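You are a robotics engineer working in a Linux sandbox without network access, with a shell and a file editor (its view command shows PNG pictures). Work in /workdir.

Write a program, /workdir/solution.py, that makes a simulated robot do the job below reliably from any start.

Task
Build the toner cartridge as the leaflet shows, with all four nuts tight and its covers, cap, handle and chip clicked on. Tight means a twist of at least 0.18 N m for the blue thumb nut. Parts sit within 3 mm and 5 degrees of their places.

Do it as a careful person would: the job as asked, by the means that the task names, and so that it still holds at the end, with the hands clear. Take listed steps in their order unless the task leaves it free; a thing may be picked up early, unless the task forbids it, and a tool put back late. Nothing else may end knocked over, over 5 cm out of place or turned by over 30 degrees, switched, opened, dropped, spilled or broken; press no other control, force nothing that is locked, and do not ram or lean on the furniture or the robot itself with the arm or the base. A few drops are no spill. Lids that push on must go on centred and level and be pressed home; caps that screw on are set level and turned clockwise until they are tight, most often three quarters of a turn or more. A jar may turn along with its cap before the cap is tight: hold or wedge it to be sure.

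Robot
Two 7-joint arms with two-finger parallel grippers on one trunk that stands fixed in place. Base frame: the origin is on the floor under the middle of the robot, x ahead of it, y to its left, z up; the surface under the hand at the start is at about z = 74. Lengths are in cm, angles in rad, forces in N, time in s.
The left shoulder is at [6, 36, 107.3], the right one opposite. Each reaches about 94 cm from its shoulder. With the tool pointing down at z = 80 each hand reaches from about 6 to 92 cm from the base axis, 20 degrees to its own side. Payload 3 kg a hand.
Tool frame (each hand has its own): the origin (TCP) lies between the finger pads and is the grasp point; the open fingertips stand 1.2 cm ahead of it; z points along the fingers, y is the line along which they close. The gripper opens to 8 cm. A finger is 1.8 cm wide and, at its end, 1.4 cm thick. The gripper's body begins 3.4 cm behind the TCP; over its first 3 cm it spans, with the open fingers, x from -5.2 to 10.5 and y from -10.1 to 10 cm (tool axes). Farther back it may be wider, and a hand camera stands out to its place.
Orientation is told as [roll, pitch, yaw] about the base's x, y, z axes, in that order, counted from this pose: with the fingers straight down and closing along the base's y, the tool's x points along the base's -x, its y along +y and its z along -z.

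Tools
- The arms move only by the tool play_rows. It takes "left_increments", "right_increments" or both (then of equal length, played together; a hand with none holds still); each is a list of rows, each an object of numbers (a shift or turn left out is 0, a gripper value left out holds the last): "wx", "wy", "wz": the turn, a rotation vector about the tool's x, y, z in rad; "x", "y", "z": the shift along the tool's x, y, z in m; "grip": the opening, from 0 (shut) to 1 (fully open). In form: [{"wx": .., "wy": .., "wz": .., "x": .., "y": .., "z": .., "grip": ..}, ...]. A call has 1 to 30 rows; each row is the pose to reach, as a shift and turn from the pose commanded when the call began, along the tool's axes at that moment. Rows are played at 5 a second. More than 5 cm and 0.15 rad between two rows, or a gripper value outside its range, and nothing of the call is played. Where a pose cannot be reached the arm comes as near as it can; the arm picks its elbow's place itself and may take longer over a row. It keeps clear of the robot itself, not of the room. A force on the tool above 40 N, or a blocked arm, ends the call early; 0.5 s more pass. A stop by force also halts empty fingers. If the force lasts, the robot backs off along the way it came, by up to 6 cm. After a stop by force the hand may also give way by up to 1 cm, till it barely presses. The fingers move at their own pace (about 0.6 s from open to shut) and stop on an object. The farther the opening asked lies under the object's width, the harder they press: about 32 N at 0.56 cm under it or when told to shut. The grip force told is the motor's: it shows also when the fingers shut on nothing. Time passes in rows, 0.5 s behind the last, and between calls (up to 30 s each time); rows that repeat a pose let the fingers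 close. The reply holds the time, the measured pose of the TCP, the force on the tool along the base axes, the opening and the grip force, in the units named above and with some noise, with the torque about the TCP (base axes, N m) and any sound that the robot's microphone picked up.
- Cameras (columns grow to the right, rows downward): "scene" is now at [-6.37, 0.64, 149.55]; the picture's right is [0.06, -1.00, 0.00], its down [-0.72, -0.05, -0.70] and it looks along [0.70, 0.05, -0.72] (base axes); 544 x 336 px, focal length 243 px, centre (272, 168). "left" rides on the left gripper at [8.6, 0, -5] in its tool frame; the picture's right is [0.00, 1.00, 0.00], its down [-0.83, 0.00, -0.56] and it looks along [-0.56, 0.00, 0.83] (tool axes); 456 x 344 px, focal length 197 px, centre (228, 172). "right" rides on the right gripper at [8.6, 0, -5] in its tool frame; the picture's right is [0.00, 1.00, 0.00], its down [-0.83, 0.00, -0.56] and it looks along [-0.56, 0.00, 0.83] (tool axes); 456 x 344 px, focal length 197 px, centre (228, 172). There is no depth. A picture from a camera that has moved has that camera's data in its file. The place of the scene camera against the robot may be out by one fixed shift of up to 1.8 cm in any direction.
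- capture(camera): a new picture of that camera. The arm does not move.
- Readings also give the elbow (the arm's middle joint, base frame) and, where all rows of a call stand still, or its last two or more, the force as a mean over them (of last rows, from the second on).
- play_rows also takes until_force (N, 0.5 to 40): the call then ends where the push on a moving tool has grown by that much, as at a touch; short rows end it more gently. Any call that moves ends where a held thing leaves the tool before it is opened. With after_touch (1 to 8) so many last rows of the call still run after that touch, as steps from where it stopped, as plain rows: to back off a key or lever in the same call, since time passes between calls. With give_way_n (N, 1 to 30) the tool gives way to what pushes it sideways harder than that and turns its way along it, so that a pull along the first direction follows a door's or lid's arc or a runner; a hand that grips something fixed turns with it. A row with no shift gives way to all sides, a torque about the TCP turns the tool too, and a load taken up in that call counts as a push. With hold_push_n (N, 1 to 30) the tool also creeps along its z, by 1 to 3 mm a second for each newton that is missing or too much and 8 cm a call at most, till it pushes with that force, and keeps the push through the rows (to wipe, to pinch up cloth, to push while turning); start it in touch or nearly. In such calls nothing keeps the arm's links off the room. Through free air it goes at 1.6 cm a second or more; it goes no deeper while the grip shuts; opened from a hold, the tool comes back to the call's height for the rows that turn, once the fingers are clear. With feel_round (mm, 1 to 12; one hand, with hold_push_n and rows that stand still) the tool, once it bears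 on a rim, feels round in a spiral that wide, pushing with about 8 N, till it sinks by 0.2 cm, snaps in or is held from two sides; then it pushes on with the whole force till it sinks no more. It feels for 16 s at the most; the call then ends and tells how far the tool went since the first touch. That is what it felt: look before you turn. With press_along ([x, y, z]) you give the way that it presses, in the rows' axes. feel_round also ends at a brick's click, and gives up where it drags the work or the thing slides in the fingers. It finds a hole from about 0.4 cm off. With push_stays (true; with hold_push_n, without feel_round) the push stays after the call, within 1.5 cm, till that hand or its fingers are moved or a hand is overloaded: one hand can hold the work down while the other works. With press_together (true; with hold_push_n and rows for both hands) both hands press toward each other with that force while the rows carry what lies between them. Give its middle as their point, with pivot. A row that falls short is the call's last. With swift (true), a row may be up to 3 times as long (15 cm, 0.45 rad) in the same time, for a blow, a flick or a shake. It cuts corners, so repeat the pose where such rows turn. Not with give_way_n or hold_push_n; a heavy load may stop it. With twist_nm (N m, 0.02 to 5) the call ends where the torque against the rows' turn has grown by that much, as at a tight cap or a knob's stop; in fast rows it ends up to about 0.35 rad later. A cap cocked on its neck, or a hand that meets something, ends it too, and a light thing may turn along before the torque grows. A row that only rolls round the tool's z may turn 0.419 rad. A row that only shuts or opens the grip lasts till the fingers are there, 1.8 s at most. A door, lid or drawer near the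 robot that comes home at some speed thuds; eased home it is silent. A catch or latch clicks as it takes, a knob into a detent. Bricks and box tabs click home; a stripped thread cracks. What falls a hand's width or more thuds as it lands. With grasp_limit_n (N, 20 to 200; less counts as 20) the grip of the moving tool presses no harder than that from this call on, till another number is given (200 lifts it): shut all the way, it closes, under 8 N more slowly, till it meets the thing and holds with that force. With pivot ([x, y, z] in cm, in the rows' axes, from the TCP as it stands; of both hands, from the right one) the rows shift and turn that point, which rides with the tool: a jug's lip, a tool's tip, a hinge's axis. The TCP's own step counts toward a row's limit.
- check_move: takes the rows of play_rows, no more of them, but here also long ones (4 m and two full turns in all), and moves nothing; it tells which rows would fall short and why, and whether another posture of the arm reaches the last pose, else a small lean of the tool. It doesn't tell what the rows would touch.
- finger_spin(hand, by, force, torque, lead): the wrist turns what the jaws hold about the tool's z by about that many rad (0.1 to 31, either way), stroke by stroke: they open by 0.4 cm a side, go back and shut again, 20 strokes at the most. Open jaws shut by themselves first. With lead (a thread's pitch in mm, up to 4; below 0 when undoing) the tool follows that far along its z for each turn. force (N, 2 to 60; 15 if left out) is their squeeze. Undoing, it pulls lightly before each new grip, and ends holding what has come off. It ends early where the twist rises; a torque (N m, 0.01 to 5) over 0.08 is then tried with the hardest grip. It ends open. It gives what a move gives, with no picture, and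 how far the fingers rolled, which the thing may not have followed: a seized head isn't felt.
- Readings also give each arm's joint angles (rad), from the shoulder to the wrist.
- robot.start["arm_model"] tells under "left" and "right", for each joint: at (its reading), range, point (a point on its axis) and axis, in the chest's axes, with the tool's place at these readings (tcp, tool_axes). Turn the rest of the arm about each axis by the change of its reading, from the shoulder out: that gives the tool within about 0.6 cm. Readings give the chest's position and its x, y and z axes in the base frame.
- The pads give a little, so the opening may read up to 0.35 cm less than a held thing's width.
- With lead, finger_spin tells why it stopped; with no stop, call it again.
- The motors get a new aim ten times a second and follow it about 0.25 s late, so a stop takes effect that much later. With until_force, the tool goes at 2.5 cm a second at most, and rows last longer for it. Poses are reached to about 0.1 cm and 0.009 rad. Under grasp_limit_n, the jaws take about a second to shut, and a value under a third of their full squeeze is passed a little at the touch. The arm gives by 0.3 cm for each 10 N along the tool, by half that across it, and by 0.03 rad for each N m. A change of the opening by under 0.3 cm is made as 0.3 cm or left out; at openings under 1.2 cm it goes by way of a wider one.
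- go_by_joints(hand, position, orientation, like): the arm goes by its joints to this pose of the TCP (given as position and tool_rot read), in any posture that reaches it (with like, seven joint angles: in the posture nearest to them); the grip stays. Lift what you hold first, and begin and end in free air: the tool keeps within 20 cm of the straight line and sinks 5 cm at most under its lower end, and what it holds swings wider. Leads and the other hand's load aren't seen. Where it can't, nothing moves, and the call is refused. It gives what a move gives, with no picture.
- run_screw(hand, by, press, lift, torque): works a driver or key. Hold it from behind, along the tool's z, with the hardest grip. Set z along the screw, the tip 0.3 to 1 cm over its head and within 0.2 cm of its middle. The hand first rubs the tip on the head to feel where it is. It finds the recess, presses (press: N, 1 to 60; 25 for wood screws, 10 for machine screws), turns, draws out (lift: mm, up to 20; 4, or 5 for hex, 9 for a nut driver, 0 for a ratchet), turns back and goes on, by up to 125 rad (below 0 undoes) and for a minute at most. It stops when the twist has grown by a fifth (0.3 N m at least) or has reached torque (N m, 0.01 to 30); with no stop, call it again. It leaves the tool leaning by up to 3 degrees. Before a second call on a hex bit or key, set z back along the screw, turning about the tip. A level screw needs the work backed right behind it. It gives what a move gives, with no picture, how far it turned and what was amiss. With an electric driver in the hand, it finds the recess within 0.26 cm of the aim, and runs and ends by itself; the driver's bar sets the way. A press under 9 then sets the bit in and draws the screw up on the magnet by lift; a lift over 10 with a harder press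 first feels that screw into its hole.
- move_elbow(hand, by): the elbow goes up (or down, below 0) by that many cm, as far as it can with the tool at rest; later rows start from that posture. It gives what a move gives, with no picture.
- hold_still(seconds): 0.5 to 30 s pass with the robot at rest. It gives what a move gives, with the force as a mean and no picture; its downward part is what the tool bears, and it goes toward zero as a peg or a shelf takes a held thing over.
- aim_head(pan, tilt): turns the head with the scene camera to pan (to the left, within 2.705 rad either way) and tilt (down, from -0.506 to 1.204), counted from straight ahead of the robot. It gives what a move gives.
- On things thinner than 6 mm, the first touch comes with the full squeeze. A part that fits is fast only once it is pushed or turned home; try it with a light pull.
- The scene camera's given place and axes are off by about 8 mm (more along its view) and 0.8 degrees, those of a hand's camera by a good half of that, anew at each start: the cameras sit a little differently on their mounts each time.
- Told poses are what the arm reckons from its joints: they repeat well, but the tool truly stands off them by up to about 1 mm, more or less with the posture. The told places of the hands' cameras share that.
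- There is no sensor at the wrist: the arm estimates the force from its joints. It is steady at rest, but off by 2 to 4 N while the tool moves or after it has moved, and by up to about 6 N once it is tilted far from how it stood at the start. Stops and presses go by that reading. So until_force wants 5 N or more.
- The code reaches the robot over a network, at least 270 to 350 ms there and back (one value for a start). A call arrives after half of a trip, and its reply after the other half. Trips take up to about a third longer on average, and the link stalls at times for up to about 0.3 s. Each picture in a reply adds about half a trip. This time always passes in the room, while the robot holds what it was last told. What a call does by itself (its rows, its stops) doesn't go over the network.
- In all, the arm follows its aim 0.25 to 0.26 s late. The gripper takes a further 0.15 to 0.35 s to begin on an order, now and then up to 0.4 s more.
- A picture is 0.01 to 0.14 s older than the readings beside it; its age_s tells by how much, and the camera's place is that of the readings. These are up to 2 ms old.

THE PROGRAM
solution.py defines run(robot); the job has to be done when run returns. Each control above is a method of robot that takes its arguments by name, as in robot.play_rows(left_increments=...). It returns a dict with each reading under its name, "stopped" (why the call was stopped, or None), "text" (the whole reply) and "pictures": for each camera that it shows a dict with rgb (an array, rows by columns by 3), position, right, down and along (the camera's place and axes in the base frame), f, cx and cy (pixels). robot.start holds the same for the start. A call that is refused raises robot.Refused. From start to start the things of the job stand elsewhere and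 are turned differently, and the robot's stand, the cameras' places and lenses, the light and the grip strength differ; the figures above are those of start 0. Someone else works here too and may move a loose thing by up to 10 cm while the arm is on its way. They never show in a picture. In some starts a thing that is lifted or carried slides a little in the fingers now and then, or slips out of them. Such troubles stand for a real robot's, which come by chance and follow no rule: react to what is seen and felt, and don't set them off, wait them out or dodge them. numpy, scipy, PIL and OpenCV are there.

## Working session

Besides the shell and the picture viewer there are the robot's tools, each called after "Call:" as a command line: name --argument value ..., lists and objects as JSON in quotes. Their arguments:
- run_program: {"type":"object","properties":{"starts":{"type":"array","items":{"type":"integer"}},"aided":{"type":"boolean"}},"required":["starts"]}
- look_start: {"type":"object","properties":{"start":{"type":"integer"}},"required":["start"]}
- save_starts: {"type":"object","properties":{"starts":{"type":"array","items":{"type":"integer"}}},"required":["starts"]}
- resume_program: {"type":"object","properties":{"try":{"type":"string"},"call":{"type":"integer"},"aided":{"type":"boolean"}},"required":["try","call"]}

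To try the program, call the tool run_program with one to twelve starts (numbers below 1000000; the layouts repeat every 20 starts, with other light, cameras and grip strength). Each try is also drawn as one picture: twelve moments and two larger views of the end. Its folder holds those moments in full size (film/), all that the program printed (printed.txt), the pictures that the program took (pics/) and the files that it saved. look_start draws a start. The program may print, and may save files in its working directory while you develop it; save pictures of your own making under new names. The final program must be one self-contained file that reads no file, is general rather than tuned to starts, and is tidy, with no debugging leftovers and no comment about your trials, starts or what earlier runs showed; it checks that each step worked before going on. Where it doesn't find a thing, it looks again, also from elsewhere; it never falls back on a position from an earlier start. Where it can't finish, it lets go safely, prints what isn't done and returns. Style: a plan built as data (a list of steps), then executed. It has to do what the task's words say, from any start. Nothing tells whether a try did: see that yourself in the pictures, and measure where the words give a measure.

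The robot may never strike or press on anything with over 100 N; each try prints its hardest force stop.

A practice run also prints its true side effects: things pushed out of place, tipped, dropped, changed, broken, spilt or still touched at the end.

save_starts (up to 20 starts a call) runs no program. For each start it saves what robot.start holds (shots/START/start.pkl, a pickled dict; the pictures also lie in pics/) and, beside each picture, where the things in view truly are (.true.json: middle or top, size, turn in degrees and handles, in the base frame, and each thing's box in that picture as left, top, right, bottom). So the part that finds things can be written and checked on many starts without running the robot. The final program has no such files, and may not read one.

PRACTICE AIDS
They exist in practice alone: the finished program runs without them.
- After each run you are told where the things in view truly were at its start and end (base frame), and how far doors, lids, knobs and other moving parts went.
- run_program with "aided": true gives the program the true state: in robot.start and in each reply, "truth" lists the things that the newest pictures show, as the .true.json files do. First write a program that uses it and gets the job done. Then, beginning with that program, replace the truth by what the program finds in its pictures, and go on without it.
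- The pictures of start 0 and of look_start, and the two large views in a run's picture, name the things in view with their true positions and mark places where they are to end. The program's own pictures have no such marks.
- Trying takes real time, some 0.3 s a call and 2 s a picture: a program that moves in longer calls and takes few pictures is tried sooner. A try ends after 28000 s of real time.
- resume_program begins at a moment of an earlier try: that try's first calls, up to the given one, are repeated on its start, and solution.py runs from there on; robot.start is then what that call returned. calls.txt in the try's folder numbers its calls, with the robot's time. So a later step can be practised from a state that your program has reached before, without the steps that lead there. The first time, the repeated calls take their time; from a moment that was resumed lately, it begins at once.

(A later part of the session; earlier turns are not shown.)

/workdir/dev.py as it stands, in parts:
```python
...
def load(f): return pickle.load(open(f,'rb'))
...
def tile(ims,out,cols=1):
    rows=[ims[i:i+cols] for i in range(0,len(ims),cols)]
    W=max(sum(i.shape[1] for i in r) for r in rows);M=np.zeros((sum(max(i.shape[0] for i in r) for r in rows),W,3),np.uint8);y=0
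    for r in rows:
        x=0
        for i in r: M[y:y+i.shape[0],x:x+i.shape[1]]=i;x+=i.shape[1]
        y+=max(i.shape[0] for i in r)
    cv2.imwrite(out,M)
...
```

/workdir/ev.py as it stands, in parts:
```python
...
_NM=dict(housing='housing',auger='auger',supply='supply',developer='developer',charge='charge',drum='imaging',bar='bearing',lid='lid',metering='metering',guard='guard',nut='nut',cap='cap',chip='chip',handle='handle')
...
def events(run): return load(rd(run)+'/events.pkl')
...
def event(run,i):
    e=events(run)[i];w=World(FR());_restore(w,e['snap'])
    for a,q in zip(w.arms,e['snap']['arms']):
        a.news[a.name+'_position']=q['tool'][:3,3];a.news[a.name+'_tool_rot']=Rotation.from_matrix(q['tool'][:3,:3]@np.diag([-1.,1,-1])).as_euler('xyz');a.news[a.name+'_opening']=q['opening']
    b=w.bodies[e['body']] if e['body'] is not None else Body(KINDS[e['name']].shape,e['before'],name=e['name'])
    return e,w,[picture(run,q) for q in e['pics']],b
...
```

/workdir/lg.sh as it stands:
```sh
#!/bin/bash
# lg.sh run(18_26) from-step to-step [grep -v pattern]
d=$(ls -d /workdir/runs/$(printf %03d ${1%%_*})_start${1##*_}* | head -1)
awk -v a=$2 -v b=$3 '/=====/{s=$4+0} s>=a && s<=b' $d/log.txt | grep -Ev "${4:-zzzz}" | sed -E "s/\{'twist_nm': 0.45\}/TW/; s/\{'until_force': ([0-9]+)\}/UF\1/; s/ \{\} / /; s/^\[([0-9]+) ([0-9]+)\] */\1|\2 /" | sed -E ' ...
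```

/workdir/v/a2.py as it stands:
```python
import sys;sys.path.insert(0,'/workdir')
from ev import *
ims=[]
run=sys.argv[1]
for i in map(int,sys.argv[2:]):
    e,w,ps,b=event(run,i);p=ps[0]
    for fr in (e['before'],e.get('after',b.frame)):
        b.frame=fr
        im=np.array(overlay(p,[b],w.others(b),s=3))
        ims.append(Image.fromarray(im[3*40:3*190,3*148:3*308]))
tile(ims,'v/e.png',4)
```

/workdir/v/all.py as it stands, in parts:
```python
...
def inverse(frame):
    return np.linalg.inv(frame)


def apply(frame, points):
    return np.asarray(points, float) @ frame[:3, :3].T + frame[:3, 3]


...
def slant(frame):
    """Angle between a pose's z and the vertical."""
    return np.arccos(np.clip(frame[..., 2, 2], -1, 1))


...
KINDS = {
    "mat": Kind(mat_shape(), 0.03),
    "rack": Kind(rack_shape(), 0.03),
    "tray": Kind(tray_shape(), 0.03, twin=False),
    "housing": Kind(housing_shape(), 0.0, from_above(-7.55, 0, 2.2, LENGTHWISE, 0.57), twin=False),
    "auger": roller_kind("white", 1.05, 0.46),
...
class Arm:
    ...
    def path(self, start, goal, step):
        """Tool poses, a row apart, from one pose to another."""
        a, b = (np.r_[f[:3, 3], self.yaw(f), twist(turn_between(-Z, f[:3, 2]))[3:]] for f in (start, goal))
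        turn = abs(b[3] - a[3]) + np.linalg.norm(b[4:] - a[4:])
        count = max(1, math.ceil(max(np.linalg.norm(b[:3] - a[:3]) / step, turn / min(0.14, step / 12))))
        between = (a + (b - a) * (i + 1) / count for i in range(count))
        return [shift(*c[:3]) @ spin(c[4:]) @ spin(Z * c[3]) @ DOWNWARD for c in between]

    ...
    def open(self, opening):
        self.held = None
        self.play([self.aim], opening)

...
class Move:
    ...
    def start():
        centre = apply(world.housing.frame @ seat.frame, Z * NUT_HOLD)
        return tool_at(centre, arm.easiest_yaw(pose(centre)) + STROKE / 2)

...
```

View /workdir/v/e.png

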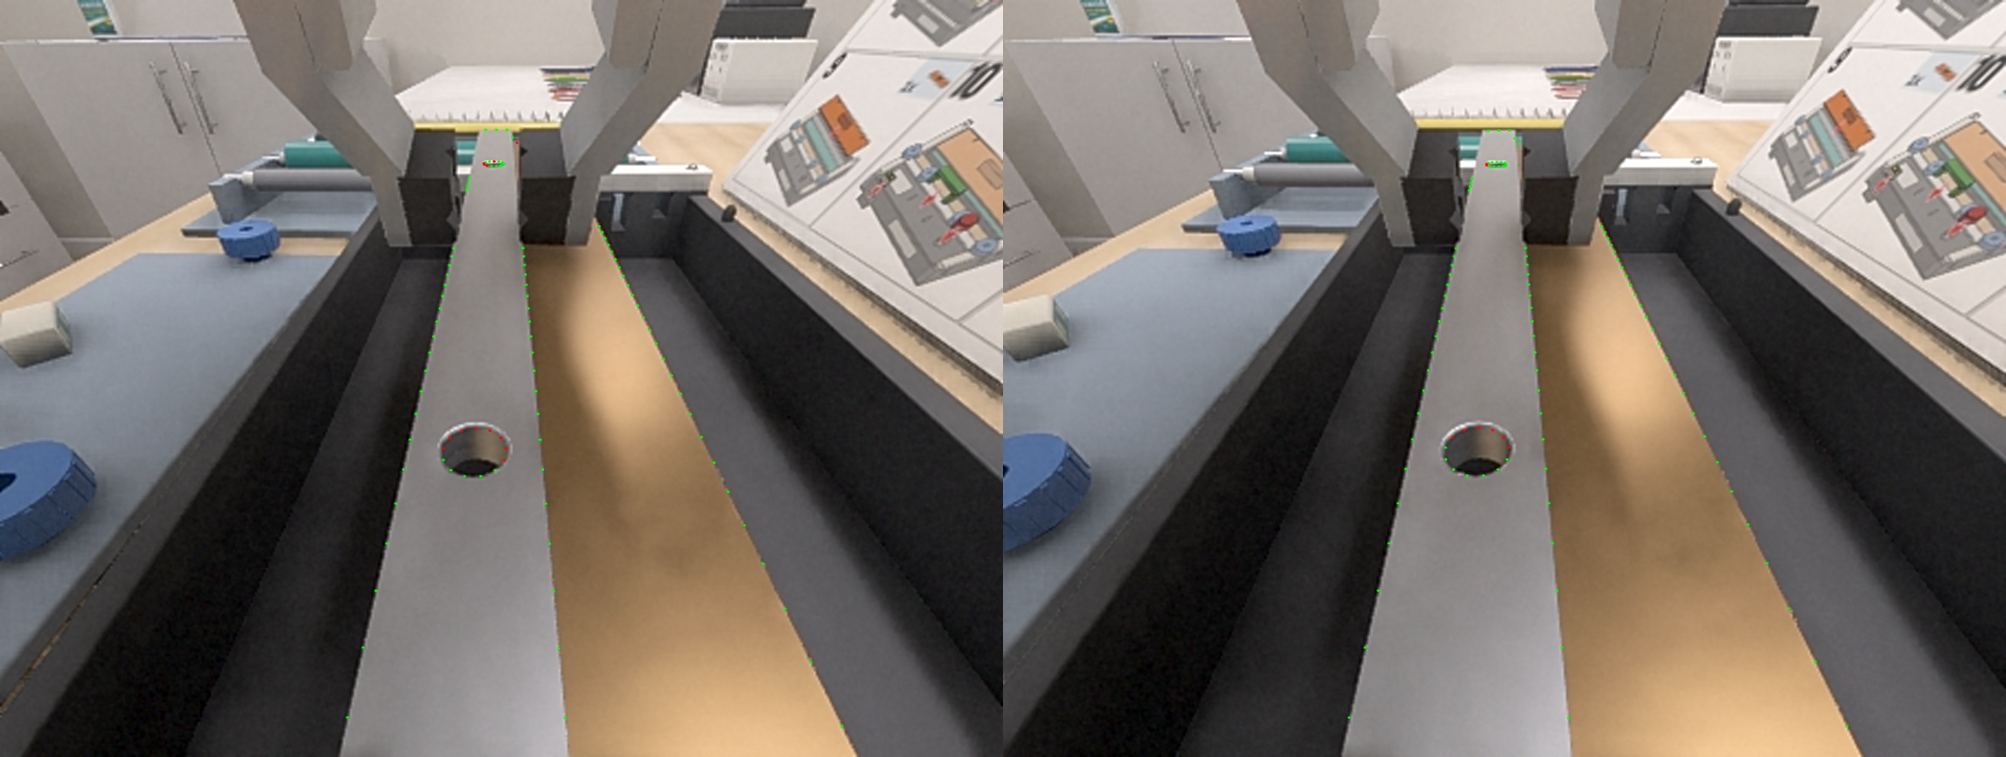

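```bash
cd /workdir && export OMP_NUM_THREADS=1 OPENBLAS_NUM_THREADS=1 && cat dev.py && sed -i 's/Image.fromarray(im\[3\*40:3\*190,3\*148:3\*308\])/im[3*30:3*160,3*153:3*303]/' v/a2.py && python3 v/a2.py 19_27 35 39 41 43 67 73
```

```text
import glob,pickle,sys,os,time
def source(upto=99):
    return ''.join(open(f).read() for f in sorted(glob.glob('/workdir/src/[0-9]*.py')) if int(os.path.basename(f)[:2])<=upto)
exec(compile(source(),'/workdir/v/all.py','exec'));open('/workdir/v/all.py','w').write(source())
np.set_printoptions(precision=3,suppress=True,linewidth=170)
def load(f): return pickle.load(open(f,'rb'))
def overlay(pic,bodies,others=(),s=2,gam=0.7,crop=None,flip=True,pad=15):
    im=cv2.resize((255*(pic.rgb/255)**gam).astype(np.uint8)[:,:,::-1],None,fx=s,fy=s,interpolation=cv2.INTER_CUBIC);allp=[]
    for b in bodies:
        rest=[(c.shape,c.frame) for c in bodies if c is not b]+list(others)
        pts,px,n=pic.edges_of(b.shape,b.frame,rest);allp.append(px)
        e,st=pic.nearest_edges(px,n,1.5)
        for p,ee,ss in zip(px,e,st):
            cv2.circle(im,(int((p[0]*s-.5)*16),int((p[1]*s-.5)*16)),12 if s<3 else 18,(0,255,0) if abs(ee)<.7 and ss>4 else (0,0,255),-1,cv2.LINE_AA,4)
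    if crop=='auto':
        a=np.concatenate(allp)
        crop=(*np.maximum(a.min(0)-pad,0),*(a.max(0)+pad)) if len(a) else (0,0,50,50)
    if crop is not None: c=[int(x*s) for x in crop];im=im[c[1]:c[3],c[0]:c[2]]
    return np.ascontiguousarray(im[::-1,::-1] if flip and pic.name!='scene' else im)
def tile(ims,out,cols=1):
    rows=[ims[i:i+cols] for i in range(0,len(ims),cols)]
    W=max(sum(i.shape[1] for i in r) for r in rows);M=np.zeros((sum(max(i.shape[0] for i in r) for r in rows),W,3),np.uint8);y=0
    for r in rows:
        x=0
        for i in r: M[y:y+i.shape[0],x:x+i.shape[1]]=i;x+=i.shape[1]
        y+=max(i.shape[0] for i in r)
    cv2.imwrite(out,M)
def toolpose(r,h): return pose(r[h+'_position'],Rotation.from_euler('xyz',r[h+'_tool_rot']).as_matrix()@np.diag([-1.,1,-1]))
MOUNT0=pose((8.6,0,-5),np.array([[0,1,0],[-.8269,0,-.5624],[-.5624,0,.8269]]).T)
CAL=load('/workdir/cal203.pkl')
def P203(i,f=None):
    h='right' if i<32 else 'left';d=load(f or f'/workdir/runs/007_start203/w{i:02d}.pkl')
    p=Picture(d['pic'],h,untwist(CAL[h,6][:6]));p.tool=p.told@inverse(MOUNT0);p.cast=(-.02,.01,0) if i<32 else (-.04,.025,0);p.hands=[(hand_shape(8),p.tool)]
    return p
def fit_dims(build,P,items,free=None,reaches=(3,2,1.5,1.5),prior=0.3):
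    """items: list of (pictures, Body, others[, build args]); alternates joint GN on dims + body poses"""
    keys=free or list(P);P=dict(P);P0=dict(P)
    for reach in reaches:
        A=[];E=[];S=[]
        for k,it in enumerate(items):
            pics,body,others=it[:3];arg=it[3:] 
            sh=build(P,*arg);body.shape=sh
            alt=[build({**P,q:P[q]+1e-5},*arg) for q in keys]
            for pic in pics:
                eye=apply(inverse(body.frame),pic.eye);base=sh.edges(eye)[0]
                pts,px,n=pic.edges_of(sh,body.frame,others)
                if not len(pts): continue
                from scipy.spatial import cKDTree
                idx=cKDTree(apply(body.frame,base)).query(pts)[1]
                e,st=pic.nearest_edges(px,n,reach)
                J=np.zeros((len(pts),len(keys)+6*len(items)))
                for j,a in enumerate(alt):
                    q=a.edges(eye)[0]
                    if len(q)==len(base): J[:,j]=((pic.project(apply(body.frame,q[idx]))-px)*n).sum(1)/1e-5
                for j in range(6):
                    J[:,len(keys)+6*k+j]=((pic.project(apply(body.frame@untwist(np.eye(6)[j]*1e-5),base[idx]))-px)*n).sum(1)/1e-5
                A.append(J);E.append(e);S.append(st)
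        A,E,S=map(np.concatenate,(A,E,S));tr=S**2/(S**2+64)
        w=np.r_[np.full(len(keys),1/prior**2),np.concatenate([1/np.array(it[1].play)**2 for it in items])]
        x=np.zeros(len(w));cur=np.zeros(len(w));cur[:len(keys)]=[P[q]-P0[q] for q in keys]
        for sc in (.6,.4,.3,.3):
            wt=tr/(1+((E-A@x)/(sc*reach))**2)**2;N=A.T@(A*wt[:,None])+np.diag(w);x=np.linalg.solve(N,A.T@(wt*E)-w*cur)
        for j,q in enumerate(keys): P[q]+=x[j]
        for k,it in enumerate(items): it[1].frame=it[1].frame@untwist(x[len(keys)+6*k:][:6])
    sd=np.sqrt(np.diag(np.linalg.inv(N)))
    print(' '.join(f'{q}={P[q]:.3f}'+(f'(±{sd[j]:.2f})' if sd[j]>.03 else '') for j,q in enumerate(keys)),'| med',round(float(np.median(np.abs(E))),3))
    for it in items: it[1].shape=build(P,*it[3:])
    return P
def rect(p,F,o,ex,ey,xr,yr,s=60,gam=0.6,gr=0.5,gain=1):
    a=xr[0]+(np.arange(int((xr[1]-xr[0])*s))+.5)/s;b=yr[1]-(np.arange(int((yr[1]-yr[0])*s))+.5)/s
    Q=apply(F,np.array(o,float)+a[None,:,None]*np.array(ex,float)+b[:,None,None]*np.array(ey,float))
    uv=(p.project(Q)-0.5).astype(np.float32)
    im=cv2.remap(p.rgb,uv[...,0],uv[...,1],cv2.INTER_CUBIC)
    im=np.clip(255*gain*(np.maximum(im,0)/255.)**gam,0,255).astype(np.uint8)[:,:,::-1].copy()
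    if gr:
      for x in np.arange(np.ceil(xr[0]/gr)*gr,xr[1],gr):
        u=int(round((x-xr[0])*s))
        if x==int(x):cv2.putText(im,f'{x:g}',(u+2,12),0,0.4,(0,0,255),1)
        for y in np.arange(np.ceil(yr[0]/gr)*gr,yr[1],gr):
            v=int(round((yr[1]-y)*s));cv2.drawMarker(im,(u,v),(0,0,255),cv2.MARKER_CROSS,5 if x==int(x) and y==int(y) else 2,1)
      for y in np.arange(np.ceil(yr[0]),yr[1],1):
        v=int(round((yr[1]-y)*s));cv2.putText(im,f'{y:g}',(2,v-2),0,0.4,(0,0,255),1)
    return im
def aim(p,c,half=2,s=340,gam=.7):
    """virtual camera looking at c"""
    c=np.array(c,float);z=unit(c-p.eye);x=unit(np.cross(z,Z)) if abs(z[2])<.98 else -p.camera[:3,0];x=unit(x-z*(x@z));y=np.cross(x,z)
    return rect(p,np.eye(4),c,x,y,(-half,half),(-half,half),s/2/half,gam,0)
def PX(f,h):
    d=load(f);p=Picture(d['pic'],h,untwist(CAL[h,6][:6]));p.tool=p.told@inverse(MOUNT0);p.news=d['news'];p.hands=[(hand_shape(p.news[h+'_opening']),p.tool)];return p
```

View /workdir/v/e.png

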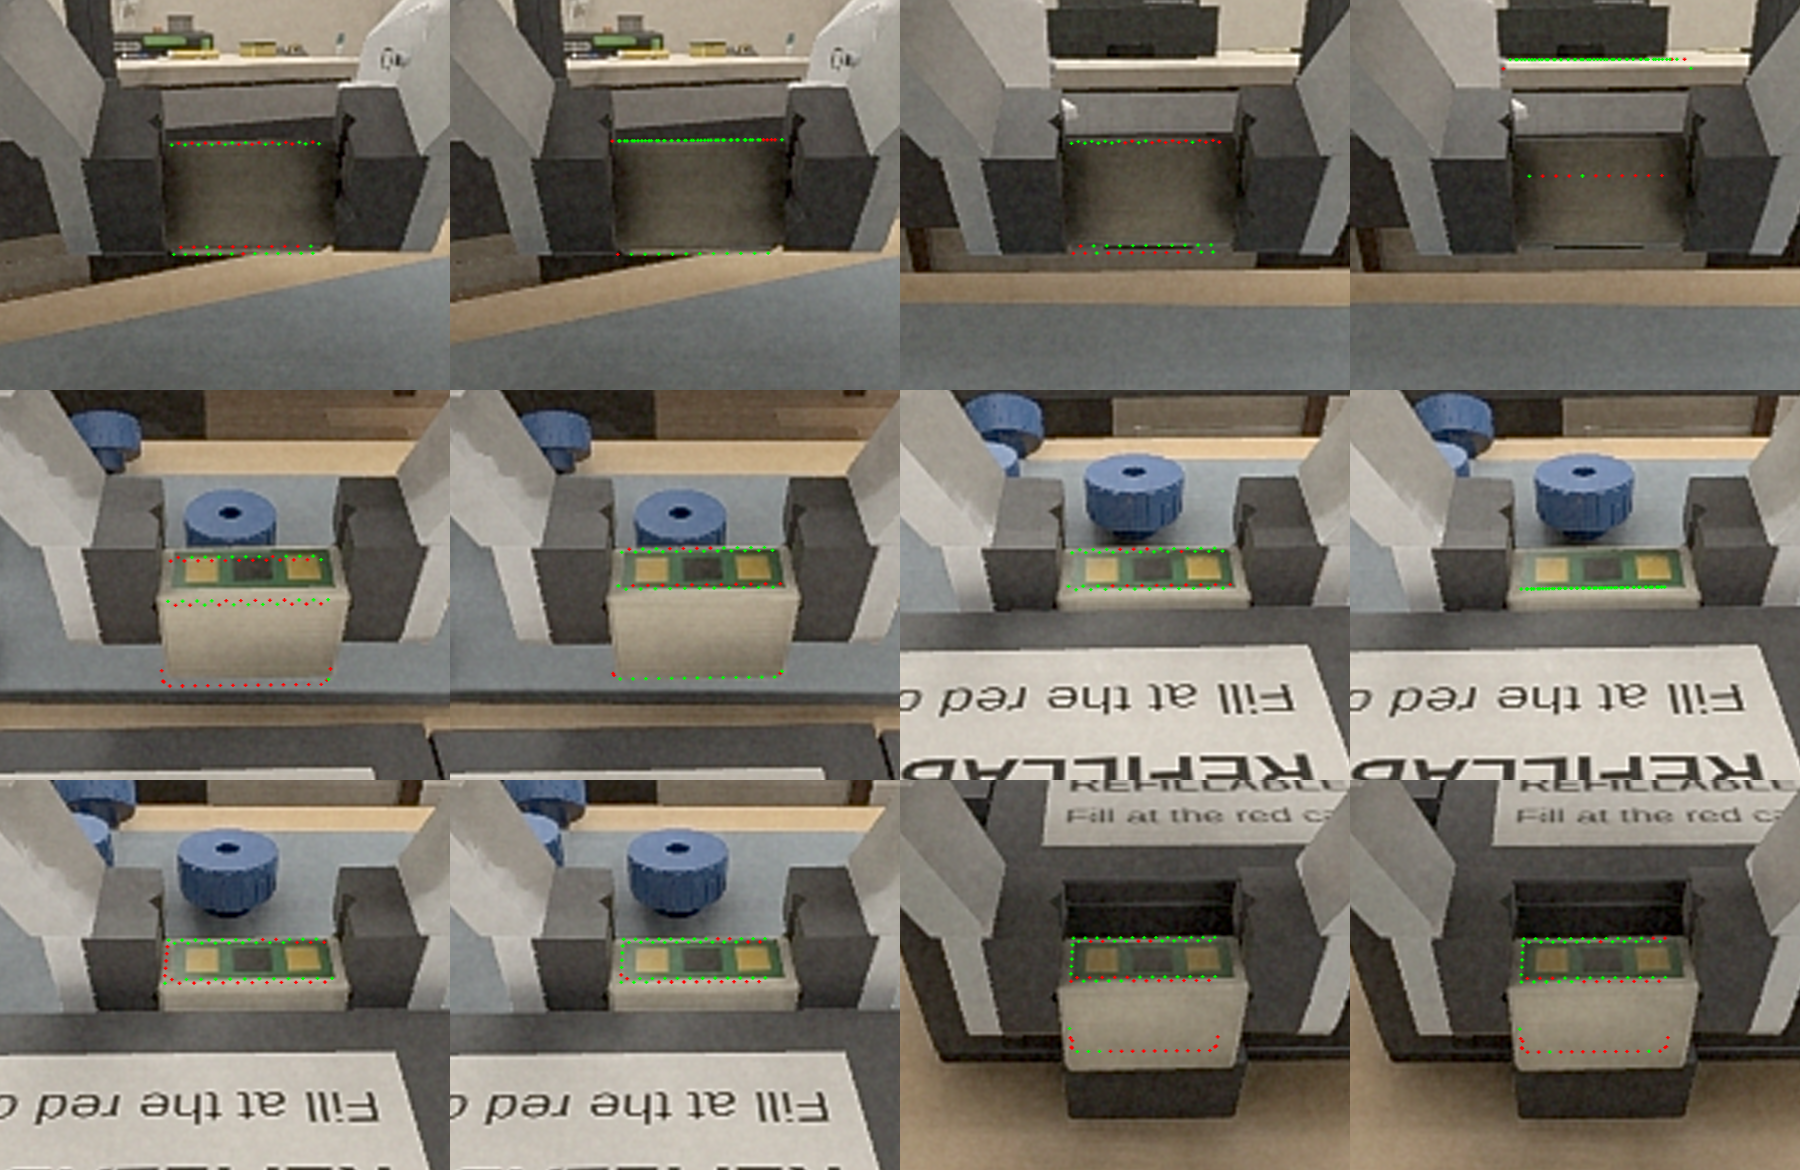

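```bash
cd /workdir && export OMP_NUM_THREADS=1 OPENBLAS_NUM_THREADS=1 && cat > v/a3.py <<'EOF'
import sys;sys.path.insert(0,'/workdir')
from ev import *
for d in sorted(glob.glob('runs/01[789]*')):
    try: es=events(d)
    except Exception: continue
    prev=None;out=[];n=0
    for e in es:
        if e['kind']!='hold':
            if e['name']!='housing': prev=None
            continue
        arm=[a for a in e['snap']['arms'] if a['held'] is not None][0]
        c=[q for q in e['truth'] if _NM.get(e['name'],'#') in q['name']] if 0 else [q for q in e['truth'] if dict(bar='bearing',drum='imaging').get(e['name'],e['name']) in q['name']]
        if not c: continue
        mid=apply(e['before'],KINDS[e['name']].shape.middle)
        q=min(c,key=lambda q:np.linalg.norm(q['centre']-mid))
        t=apply(inverse(arm['tool']),q['centre']);n+=1
        ref=apply(arm['in_hand'],KINDS[e['name']].shape.middle) if prev is None else prev
        if np.linalg.norm(t-ref)>0.25: out.append(f"#{e['i']} {e['name']} {'first' if prev is None else ''} {(t-ref).round(2)} tilt{q['tilt']} vs {math.degrees(slant(e['before'])):.0f}")
        prev=t
    print(d,n,*out,sep='\n   ')
EOF
python3 v/a3.py; grep -h "slipped" runs/01[789]*/log.txt | cut -c1-120 | sort | uniq | head -20
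```

```text
[121 270]   go TROUBLE the auger slipped out of the fingers
[121 270]  travel TROUBLE the auger slipped out of the fingers
[121 270] set_down TROUBLE the auger slipped out of the fingers
[283 479]   go TROUBLE the metering slipped out of the fingers
[283 479]  travel TROUBLE the metering slipped out of the fingers
[283 479] put_on TROUBLE the metering slipped out of the fingers
[33 82]   go TROUBLE the lid slipped out of the fingers
[33 82]  travel TROUBLE the lid slipped out of the fingers
[33 82] put_on TROUBLE the lid slipped out of the fingersTraceback (most recent call last):
  File "/workdir/v/a3.py", line 18, in <module>
    if np.linalg.norm(t-ref)>0.25: out.append(f"#{e['i']} {e['name']} {'first' if prev is None else ''} {(t-ref).round(2)} tilt{q['tilt']} vs {math.degrees(slant(e['before'])):.0f}")
                                                  ~^^^^^
KeyError: 'i'
```

```bash
cd /workdir && export OMP_NUM_THREADS=1 OPENBLAS_NUM_THREADS=1 && sed -i "s/for e in es:/for i,e in enumerate(es):/; s/e\['i'\]/i/" v/a3.py && python3 v/a3.py; W=170 ./lg.sh 19_21 9 9 "refind.*housing True" | head -30;  W=170 ./lg.sh 19_28 10 10 "refind.*housing True" | grep -B8 -A8 slipped | head -30
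```

```text
runs/017_start20
   8
   #6 auger first [ 2.5  -0.02  2.15] tilt2 vs 0
   #10 auger first [2.7  0.05 1.99] tilt6 vs 0
   #14 auger first [ 3.73 -0.01  2.43] tilt18 vs 0
runs/017_start22
   2
   #3 auger first [ 2.63 -0.03  2.16] tilt2 vs 0
runs/017_start24
   13
   #6 auger first [-1.34  0.11 -1.32] tilt9 vs 0
   #10 auger first [3.43 0.25 2.72] tilt7 vs 0
   #13 auger first [4.67 0.17 3.31] tilt10 vs 0
   #17 auger first [3.28 0.1  2.63] tilt11 vs 0
   #21 auger first [5.35 0.03 4.29] tilt23 vs 0
   #23 auger  [ 0.98 -0.01 -2.16] tilt32 vs 0
   #25 auger  [ 0.08  0.03 -3.19] tilt26 vs 1
runs/017_start243
   3
runs/018_start21
   9
   #11 auger first [-0.81 -0.02 -0.1 ] tilt11 vs 0
   #16 auger first [ 0.31  0.   -0.41] tilt11 vs 0
   #18 auger  [-0.02 -0.07  0.66] tilt24 vs 12
runs/018_start24
   10
   #16 auger  [-0.12  0.08  0.27] tilt33 vs 0
runs/018_start243
   20
   #8 auger first [0.27 0.04 0.13] tilt2 vs 0
   #13 auger  [0.23 0.06 1.4 ] tilt12 vs 1
   #15 auger first [ 0.27 -0.04 -0.03] tilt9 vs 0
   #17 auger  [0.06 0.09 0.8 ] tilt20 vs 1
   #19 auger first [ 1.84 -0.01  0.09] tilt14 vs 0
   #24 auger first [ 0.28 -0.08  0.02] tilt12 vs 0
runs/018_start26
   53
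   #22 auger first [ 0.25 -0.05  0.11] tilt17 vs 0
   #109 bar first [ 0.06 -0.14 -0.2 ] tilt1 vs 0
runs/019_start21
   22
runs/019_start243
   15
   #76 cap first [-0.01 -0.03 -0.3 ] tilt0 vs 0
runs/019_start25
   87
   #16 bar first [ 0.09 -0.04  0.25] tilt1 vs 0
   #161 nut first [ 0.48 -0.04 -0.16] tilt155 vs 22
runs/019_start27
   27
runs/019_start28
   84
   #16 bar first [0.09 0.   0.41] tilt0 vs 0
   #20 bar  [ 0.09 -0.03 -0.43] tilt7 vs 0
runs/019_start29
   9
23|60 ===== 9 click on the hopper lid
23|60 route right seat=True c1.45 w6.4 lean[0,.0] tool[67.82,-29.72,77.68] to[70.03,-8.28,77.27] 
28|71 refind #2 lid True 0.80/1.22 d[0,.08,0][0,.0,-.001] at[67.82,-29.79,76.35] err[.02,.11,.05] 
28|71 is_on False 
28|71 route right seat=True c1.25 w6.4 lean[0,.0] tool[67.82,-29.64,77.68] to[70.03,-8.28,77.27] 
31|77 . r UF8 at [67.75,-29.57,77.7] F [-.6,-.2,0] M [.04,-.23,.03] op 8.0 0.0   
32|78 take op 6.38 f 31.1 
33|82 . r at [69.99,-8.28,83.35] F [-.7,.7,-.1] M [-.11,-.03,.09] op 0.0 23.9 STOP r16 the held thing left the tool; the commanded pose is now the measured one  
33|82 go TROUBLE the lid slipped out of the fingers
33|82 travel TROUBLE the lid slipped out of the fingers
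33|82 put_on TROUBLE the lid slipped out of the fingers
33|82 is_on False 
33|82 route right seat=True c1.07 w6.4 lean[0,.0] tool[69.99,-8.28,77.18] to[70.03,-8.28,77.27] 
37|86 refind #4 lid True 0.76/1.02 d[2.93,-1.7,2.73][-.002,.003,.16] at[68.03,-11.16,78.59] err[.13,-.06,.09] 
37|86 is_on False 
37|86 route right seat=True c1.11 w6.4 lean[0,.0] tool[68.18,-11.14,79.92] to[70.1,-8.4,77.31] 
41|95 . r UF8 at [68.18,-11.18,79.97] F [.3,-.2,.6] M [.12,.06,.03] op 7.75 0.2   
42|97 take op 6.38 f 30.8 
44|100 hold #5 lid  0.75/0.60 d[0,.04,.02][.005,.001,.001] at[70.11,-8.47,80.83] slant0.01 err[.11,.03,.03] 
46|102 hold #7 lid  0.72/0.48 d[0,0,-.04][-.001,.001,0] at[70.09,-8.31,78.78] slant0.01 err[.09,-.01,.08] 
49|107 . r UF7 at [70.27,-8.21,79.5] F [0,-.3,-.8] M [.09,.03,-.05] op 6.38 30.8   
50|107 hold #9 lid  0.67/0.44 d[0,-.02,.03][.003,0,.001] at[70.13,-8.21,78.19] err[.13,-.01,.09] 
50|107 put_on True rel[-.06,.11,.17] 
51|109 . r at [70.31,-8.2,79.46] F [-.7,-.9,6.2] M [.11,.2,-.03] op 6.38 31.3   
52|110 . r at [70.32,-8.19,79.46] F [.2,-.2,6.8] M [.22,-.09,.02] op 6.38 30.8   
53|111 . r at [70.33,-8.2,79.48] F [-1.3,-.9,11.7] M [.16,-.04,.02] op 6.38 31.4   
54|112 . r at [70.34,-8.19,79.47] F [-4.0,-2.1,16.0] M [.15,-.06,.01] op 6.38 30.5   
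55|114 . r at [70.35,-8.17,79.47] F [-7.2,-3.5,22.0] M [.13,-.04,0] op 6.38 31.2   
56|115 . r at [70.35,-8.16,79.33] F [-9.1,-3.3,24.6] M [.04,.02,0] op 6.38 30.9  snap 
57|116 . r at [70.38,-8.14,79.33] F [-10.4,-4.2,29.3] M [.02,.11,-.03] op 6.38 30.8   
275|463 is_on False 
275|463 route right seat=True c2.62 w1.4 lean[.3,.3] tool[69.85,-30.89,77.25] to[73.51,10.37,77.88] 
279|467 refind #110 metering True 0.84/1.10 d[-.03,.02,-.06][.001,.005,.003] at[69.77,-29.87,75.81] err[-.03,.03,.01] 
279|467 is_on False 
279|467 route right seat=True c2.68 w1.4 lean[.3,.3] tool[69.83,-30.88,77.19] to[73.51,10.37,77.88] 
281|472 . r UF8 at [69.87,-30.83,77.19] F [1.0,.8,.8] M [.05,.22,.1] op 2.81 0.0   
282|474 take op 1.3 f 35.0 
283|479 . r at [73.42,10.15,83.58] F [1.0,-1.4,-.5] M [.15,-.04,-.02] op 0.0 27.3 STOP r19 the held thing left the tool; the commanded pose is now the measured one  
283|479 go TROUBLE the metering slipped out of the fingers
283|479 travel TROUBLE the metering slipped out of the fingers
283|479 put_on TROUBLE the metering slipped out of the fingers
283|479 is_on False 
283|479 route left seat=True c1.90 w1.4 lean[.01,0] tool[73.42,10.15,76.53] to[73.51,10.37,77.88] 
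288|489 refind #112 metering False 0.84/1.10 d[0,0,.0] at[74.42,10.18,75.35] slant0.01 err[1.82,3.38,-3.45] cpu1.8
292|498 search metering 1.07 [73.04,5.59,78.98] err[.44,-1.21,.18] cpu1.8
292|498 is_on False 
292|498 route left seat=True c1.59 w1.4 lean[0,.0] tool[72.09,5.27,80.15] to[73.53,10.2,77.86] 
296|507 refind #114 metering True 0.47/0.61 d[-.93,.27,-1.02][.013,-.168,-.056] at[73.0,6.55,77.97] slant0.17 err[.4,-.25,-.83] cpu2.1
296|507 is_on False 
```

```bash
cd /workdir && cat > v/a4.py <<'EOF'
import pickle,sys,glob,numpy as np
np.set_printoptions(precision=2,suppress=True,linewidth=170)
J=pickle.load(open(glob.glob('runs/019_start%s'%sys.argv[1])[0]+'/joints.pkl','rb'))
last={}
for n,h,q,p,r in J:
    if h[0]!=sys.argv[2] or not int(sys.argv[3])<=n<=int(sys.argv[4]): continue
    q=np.array(q)
    if h not in last or np.abs(q-last[h])[:6].max()>.45: print(n,q,np.round(p),np.round(r,1));last[h]=q
EOF
python3 v/a4.py 25 r 0 530 | head -70; grep -h "out of reach" runs/019*/log.txt | sed -E 's/.* at (\[[^]]*\]).*out of reach[^:]*: /\1 /' | cut -c1-200 | head -20; python3 - <<'EOF'
import pickle
d=pickle.load(open('/workdir/shots/0/start.pkl','rb'));print(d['arm_model']['right'])
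EOF
```

```text
1 [0.2  0.59 0.11 1.31 0.06 1.62 0.3 ] [ 67. -16. 102.] [0.  0.4 0. ]
14 [-0.08  1.04 -0.01  0.9  -0.    1.61 -0.03] [ 76. -42.  88.] [ 0.   0.4 -0.1]
18 [-0.01  0.82 -0.01  1.6  -0.    0.62  0.05] [ 77. -37.  80.] [ 0.  -0.1 -0.1]
21 [ 0.58  1.1  -0.01  1.03 -0.07  0.93  0.73] [73.  6. 81.] [ 0.  -0.1 -0.1]
29 [-0.01 -0.3  -0.29  2.64 -0.12  0.79 -0.21] [ 45. -48.  98.] [ 0.  0. -0.]
58 [ 0.08  0.46 -0.18  1.91  0.07  1.17 -0.08] [ 60. -41.  88.] [-0.   0.4 -0.1]
62 [ 0.13  0.5  -0.12  2.19  0.13  0.46 -0.03] [ 61. -36.  80.] [ 0.   0.  -0.1]
65 [ 0.46  0.9  -0.09  1.31  0.08  0.93  0.47] [75. -7. 84.] [ 0.  -0.  -0.1]
81 [ 0.3   1.   -0.02  0.93  0.17  1.59  0.38] [ 73. -13.  90.] [ 0.   0.4 -0.1]
85 [-0.02  0.39  0.23  2.17 -0.49  0.34 -2.01] [ 65. -22.  88.] [-0.1  0.3  2.6]
93 [ 0.47  1.04  0.18  1.07 -0.18  1.04 -0.81] [71.  7. 83.] [0.  0.  1.5]
111 [ 0.6   0.96  0.05  0.95 -0.33  1.51 -0.76] [68.  2. 92.] [0.  0.4 1.5]
115 [ 0.52  0.81  0.15  1.47 -0.23  0.95 -0.68] [63.  6. 83.] [-0.   0.1  1.5]
131 [ 0.41  1.02  0.15  0.96 -0.23  1.23 -0.87] [75. -0. 88.] [0.  0.1 1.4]
133 [ 0.44  0.71  0.18  1.53 -0.24  0.99 -0.73] [64.  1. 88.] [-0.   0.1  1.4]
137 [ 0.45  0.41  0.19  2.19 -0.24  0.64 -0.5 ] [50. -4. 83.] [-0.   0.1  1.3]
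139 [-0.15  0.66  0.6   2.31  0.08  0.03 -1.09] [55. -8. 78.] [ 0.  -0.4  1.3]
144 [ 0.44  0.82  0.06  1.42 -0.29  1.08 -0.77] [69. -7. 84.] [0.  0.3 1.4]
176 [-0.07 -0.29 -0.23  2.64 -0.09  0.79 -0.23] [ 45. -48.  98.] [0. 0. 0.]
396 [ 0.7   1.06  0.29  0.98 -0.35  1.21 -0.72] [57. 21. 85.] [0.  0.1 1.7]
400 [ 0.46  1.12  0.51  1.3  -0.21  0.59 -0.9 ] [57. 24. 78.] [ 0.  -0.4  1.7]
403 [ 0.69  0.46 -0.46  2.41 -2.13  0.44 -0.21] [ 53. -30.  78.] [-0.   0.8  2.6]
409 [ 0.08  0.3   0.13  2.39 -0.28  0.39 -2.17] [ 56. -25.  84.] [0.  0.1 2.6]
413 [-0.34 -0.28  0.04  2.64  0.01  0.79 -0.31] [ 45. -48.  98.] [ 0.  0. -0.]
419 [-0.17  0.28  0.18  2.39 -0.1   0.58  0.08] [ 54. -35.  84.] [-0.   0.1  0. ]
423 [-0.06  0.79  0.21  1.69 -0.13  1.46  0.1 ] [ 56. -29.  78.] [0.  0.8 0.1]
427 [-0.68  0.72  0.78  2.01 -0.34  1.14 -2.4 ] [ 55. -30.  81.] [ 0.1 -0.5  2.7]
436 [-0.57  0.38  0.75  2.4  -0.7   0.47 -2.09] [ 55. -24.  84.] [0.  0.1 2.8]
440 [-0.31  0.41  0.43  2.47 -2.28  0.51 -0.56] [ 52. -29.  79.] [-0.   0.7  2.8]
444 [-1.18  0.92  0.99  2.39 -0.62  0.41 -1.32] [ 54. -30.  79.] [-0.  -0.5  1.6]
451 [-2.53  0.46  2.21  2.62 -0.48  0.87  0.07] [ 45. -48.  98.] [ 0.  0. -0.]
479 [-2.16 -0.57  2.52  1.93  0.46  0.8  -2.68] [ 63. -12.  88.] [ 0.  -0.   2.8]
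480 [-2.27 -0.92  2.65  1.36  0.47  0.97 -3.47] [70.  0. 84.] [-0.  -0.  -2.5]
485 [-1.36 -0.45  1.38  2.49  0.61  0.84 -1.4 ] [ 51. -35.  95.] [ 0. -0.  1.]
495 [-2.07 -0.61  2.42  1.92  0.55  0.82 -2.74] [ 63. -12.  88.] [-0.  -0.   2.8]
496 [-2.26 -0.93  2.64  1.36  0.48  0.98 -3.47] [70.  0. 84.] [ 0.   0.  -2.5]
530 [-1.46 -0.72  1.22  2.57  0.8   1.03 -0.96] [ 46. -46.  98.] [-0.   0.   0.1]
[68.76, 1.76, 86.96] the arm would meet the other arm; short by 4.3 cm and 0.0 rad)')]
[68.95, 10.78, 92.12] the arm would meet the other arm; short by 3.0 cm and 0.0 rad)')]
[71.98, 6.1, 86.92] the arm would meet the other arm; short by 1.0 cm and 0.0 rad)')]
{'at': [0.31433, -0.11065, 0.09547, 2.16752, 0.01204, 1.08455, 0.40387], 'range': [[-2.86234, 2.86234], [-1.72788, 1.72788], [-2.86234, 2.86234], [0.10472, 3.03687], [-2.86234, 2.86234], [-0.57596, 3.12414], [-3.64774, 2.07694]], 'point': [[6.0, -36.0, 0.0], [6.0, -36.0, 0.0], [2.68, -37.08, 31.41], [10.2, -33.81, 32.31], [44.93, -18.87, 21.65], [44.93, -18.87, 21.65], [53.01, -15.41, 10.94]], 'axis': [[0.0, 0.0, 1.0], [-0.3092, 0.951, 0.0], [-0.105, -0.0341, 0.9939], [-0.3979, 0.9174, -0.0105], [0.8129, 0.3472, -0.4677], [-0.3928, 0.9196, 0.0001], [-0.0004, -0.0001, -1.0]], 'slides': [False, False, False, False, False, False, False], 'tcp': [53.01, -15.41, 0.94], 'tool_axes': [[-1.0, 0.0002, 0.0004], [0.0002, 1.0, -0.0001], [-0.0004, -0.0001, -1.0]]}
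```

```bash
cd /workdir && W=150 ./lg.sh 19_28 15 18 "route|is_on False|  \. [rl] \{\} |  q \[" | grep -v " TW .* op [0-9.]* [0-9.]*   $" | head -100
```

```text
433|708 ===== 15 tighten nut 1
433|708 stance left seat=False c0.22 w-1.4 lean[0] tool[77.21,23.76,80.41] to[75.54,10.41,73.99] 
435|711 refind #177 housing True 0.67/0.53 d[-.01,-.04,.03][0,.0,.001] at[74.75,10.35,77.38] err[.05,-.05,.48] 
435|711 stance left seat=False c0.20 w-1.4 lean[0] tool[77.19,23.72,80.44] to[75.53,10.37,74.02] 
437|717 . l {'hold_push_n': 15,'push_stays': True} at [77.3,23.7,79.82] F [-3.6,.9,14.3] M [.12,.15,.21] op 0.0 27.5   
437|717 hold_down None 
440|725 refind #178 housing True 0.74/0.33 d[.06,0,-.04][0,.0,-.003] at[74.81,10.35,77.35] err[.01,-.05,.45] 
442|729 . r UF8 at [73.36,4.13,80.22] F [0,-.8,0] M [.08,-.05,.15] op 3.8 0.0   
451|787 . r TW at [73.38,4.08,80.1] F [2.2,1.7,.4] M [-.02,-.06,-.03] op 2.46 34.9 STOP r12 torque
464|810 twist_borne 0.20428571428571426 
464|810 screw_down True 
470|818 refind #179 housing True 0.71/0.68 d[-.32,0,.07][0,0,-.027] at[74.49,10.37,77.42] err[-.01,-.03,.52] 
470|818 height_on_stud 0.01999999999999999 
470|818 ===== 16 tighten nut 2
472|821 refind #180 housing False 0.71/0.68 d[0,.0,0][0,.0,0] at[74.49,10.37,77.42] err[-.01,-.03,.52] cpu1.6
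472|821 screw_down TROUBLE the housing is not where it was
481|842 search housing 1.57 [74.58,10.52,77.42] err[.08,.12,.52] cpu2.0
481|842 stance left seat=False c0.30 w-1.4 lean[0] tool[77.44,23.81,80.48] to[75.36,10.52,74.06] 
483|848 refind #181 housing True 0.68/0.58 d[-.08,-.13,-.04][0,.0,.002] at[74.5,10.39,77.39] err[0,-.01,.49] 
483|848 stance left seat=False c0.20 w-1.4 lean[0] tool[77.34,23.68,80.45] to[75.28,10.39,74.03] 
485|853 . l {'hold_push_n': 15,'push_stays': True} at [77.42,23.66,79.82] F [-2.3,.6,15.8] M [.32,.27,.02] op 0.0 26.8   
485|853 hold_down None 
488|861 refind #182 housing True 0.66/0.26 d[.02,-.08,-.01][0,.0,-.002] at[74.52,10.31,77.38] err[.02,-.09,.48] 
490|865 . r UF8 at [72.87,-3.02,80.57] F [.2,-2.1,-.2] M [.24,.11,-.04] op 3.74 0.1   
501|925 . r TW at [72.85,-2.98,80.47] F [5.0,1.1,-.3] M [-.09,.3,-.35] op 2.46 35.1 STOP r12 torque
515|949 twist_borne 0.2314285714285714 
515|949 screw_down True 
521|956 refind #183 housing True 0.69/0.68 d[-.09,-.01,.06][0,.0,-.008] at[74.43,10.59,77.44] err[.03,.29,.54] 
521|956 height_on_stud 0.04999999999999999 
521|956 ===== 17 tighten nut 3
523|962 stance right seat=False c0.39 w-1.4 lean[0] tool[77.02,-3.03,80.5] to[75.21,10.3,74.08] 
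525|965 refind #184 housing True 0.78/0.48 d[-.02,.02,-.04][0,0,.001] at[74.41,10.33,77.4] err[.01,.03,.5] 
525|965 stance right seat=False c0.33 w-1.4 lean[0] tool[77.02,-3.01,80.46] to[75.19,10.32,74.04] 
527|970 . r {'hold_push_n': 15,'push_stays': True} at [77.14,-2.93,79.83] F [-3.3,-.6,14.8] M [.02,.35,.06] op 0.0 27.7   
527|970 hold_down None 
529|973 refind #185 housing True 0.70/0.46 d[.05,.19,.07][0,.0,0] at[74.46,10.52,77.47] err[-.04,.22,.57] 
532|978 . l UF8 at [72.99,16.75,80.34] F [1.0,-.7,.5] M [.2,.21,.3] op 3.8 0.0   
550|1051 twist_borne 0.24000000000000002 
550|1051 screw_down True 
556|1059 refind #186 housing True 0.67/0.79 d[-.05,.09,-.05][0,0,.01] at[74.41,10.6,77.42] err[.01,.1,.52] 
556|1059 height_on_stud 0.35 
558|1062 refind #187 housing True 0.69/0.50 d[-.04,.03,.04][0,0,-.001] at[74.37,10.63,77.46] err[-.03,.13,.56] 
560|1066 . l UF8 at [72.86,16.86,80.27] F [1.1,-1.3,1.0] M [.27,.2,.07] op 3.83 0.1   
564|1072 . l TW at [72.88,16.72,80.34] F [-2.6,-1.2,2.5] M [.24,-.24,.11] op 2.44 35.0 STOP r3 torque
577|1090 twist_borne 0.32571428571428573 
577|1090 screw_down True 
583|1098 refind #188 housing True 0.67/0.81 d[-.1,-.05,-.04][0,0,.01] at[74.27,10.57,77.41] err[.07,.17,.51] 
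583|1098 height_on_stud 0.29000000000000004 
585|1101 refind #189 housing True 0.68/0.38 d[-.06,.03,.06] at[74.21,10.6,77.47] err[.01,.2,.57] 
588|1107 . l UF8 at [72.64,16.75,80.4] F [.1,-2.1,2.3] M [.43,.19,.21] op 3.83 0.1   
592|1120 . l TW at [72.68,16.71,80.39] F [-1.2,0,-.5] M [.06,.01,-.12] op 2.44 35.0 STOP r3 torque
605|1136 twist_borne 0.26285714285714284 
605|1136 screw_down True 
611|1145 refind #190 housing True 0.67/0.77 d[-.11,-.02,-.06][0,0,.012] at[74.1,10.57,77.41] err[.1,.17,.51] 
611|1145 height_on_stud 0.31999999999999995 
613|1149 refind #191 housing True 0.69/0.56 d[-.06,.02,.06][0,0,-.001] at[74.05,10.59,77.47] err[.05,.19,.57] 
615|1153 . l UF8 at [72.4,16.77,80.33] F [1.1,-.3,1.5] M [.16,.11,.15] op 3.83 0.1   
619|1159 . l TW at [72.34,16.59,80.34] F [.3,-1.8,1.2] M [.01,.2,-.15] op 2.44 34.8 STOP r3 torque
632|1175 twist_borne 0.18857142857142858 
632|1175 screw_down True 
638|1184 refind #192 housing True 0.69/0.76 d[-.1,-.03,-.05][0,0,.013] at[73.95,10.55,77.42] err[.05,.15,.52] 
638|1184 height_on_stud 0.38 
638|1184 STOP the nut is not tight
639|1186 ===== 18 tighten nut 4
640|1190 stance right seat=False c0.37 w-1.4 lean[.15] tool[77.14,-2.84,80.46] to[74.73,10.57,74.06] 
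642|1191 refind #193 housing True 0.79/0.31 d[-.09,-.09,-.04][0,0,-.001] at[73.86,10.46,77.38] err[-.04,.06,.48] 
642|1191 stance right seat=False c0.35 w-1.4 lean[0] tool[77.03,-2.75,80.44] to[74.65,10.48,74.02] 
644|1197 . r {'hold_push_n': 15,'push_stays': True} at [77.13,-2.67,79.83] F [-4.5,-3.0,14.7] M [.14,.09,.05] op 0.0 26.9   
644|1197 hold_down None 
646|1201 refind #194 housing True 0.73/0.34 d[.1,.11,.09][0,0,.008] at[73.96,10.57,77.47] err[-.04,.17,.57] 
649|1206 . l UF8 at [71.9,23.87,80.67] F [1.9,-1.1,1.6] M [.3,.13,.12] op 3.83 0.0   
660|1268 . l TW at [71.84,23.73,80.6] F [.1,-1.6,1.7] M [.21,.1,-.02] op 3.31 0.1 STOP r14 torque
673|1290 twist_borne 0.25 
673|1290 screw_down True 
679|1298 refind #195 housing True 0.64/0.74 d[.03,.02,-.04][0,.0,0] at[74.0,10.3,77.14] err[0,-.2,.24] 
679|1298 height_on_stud 0.07999999999999999 
```

```bash
cd /workdir && export OMP_NUM_THREADS=1 OPENBLAS_NUM_THREADS=1
cat > v/a5.py <<'EOF'
import sys;sys.path.insert(0,'/workdir')
from ev import *
ims=[]
for run,i in (('19_28',44),('19_25',48),('19_27',34),('19_21',2)):
    e,w,ps,b=event(run,i);p=ps[0]
    im=cv2.resize((255*(p.rgb/255)**.7).astype(np.uint8)[:,:,::-1],None,fx=3,fy=3,interpolation=cv2.INTER_CUBIC)[::-1,::-1]
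    ims.append(im[0:3*135,3*75:3*381]);print(e['pics'][0]['hands'][0][0])
tile(ims,'v/e.png',2)
EOF
python3 v/a5.py
```

```text
2.0
3.2
6.5
8.0
```

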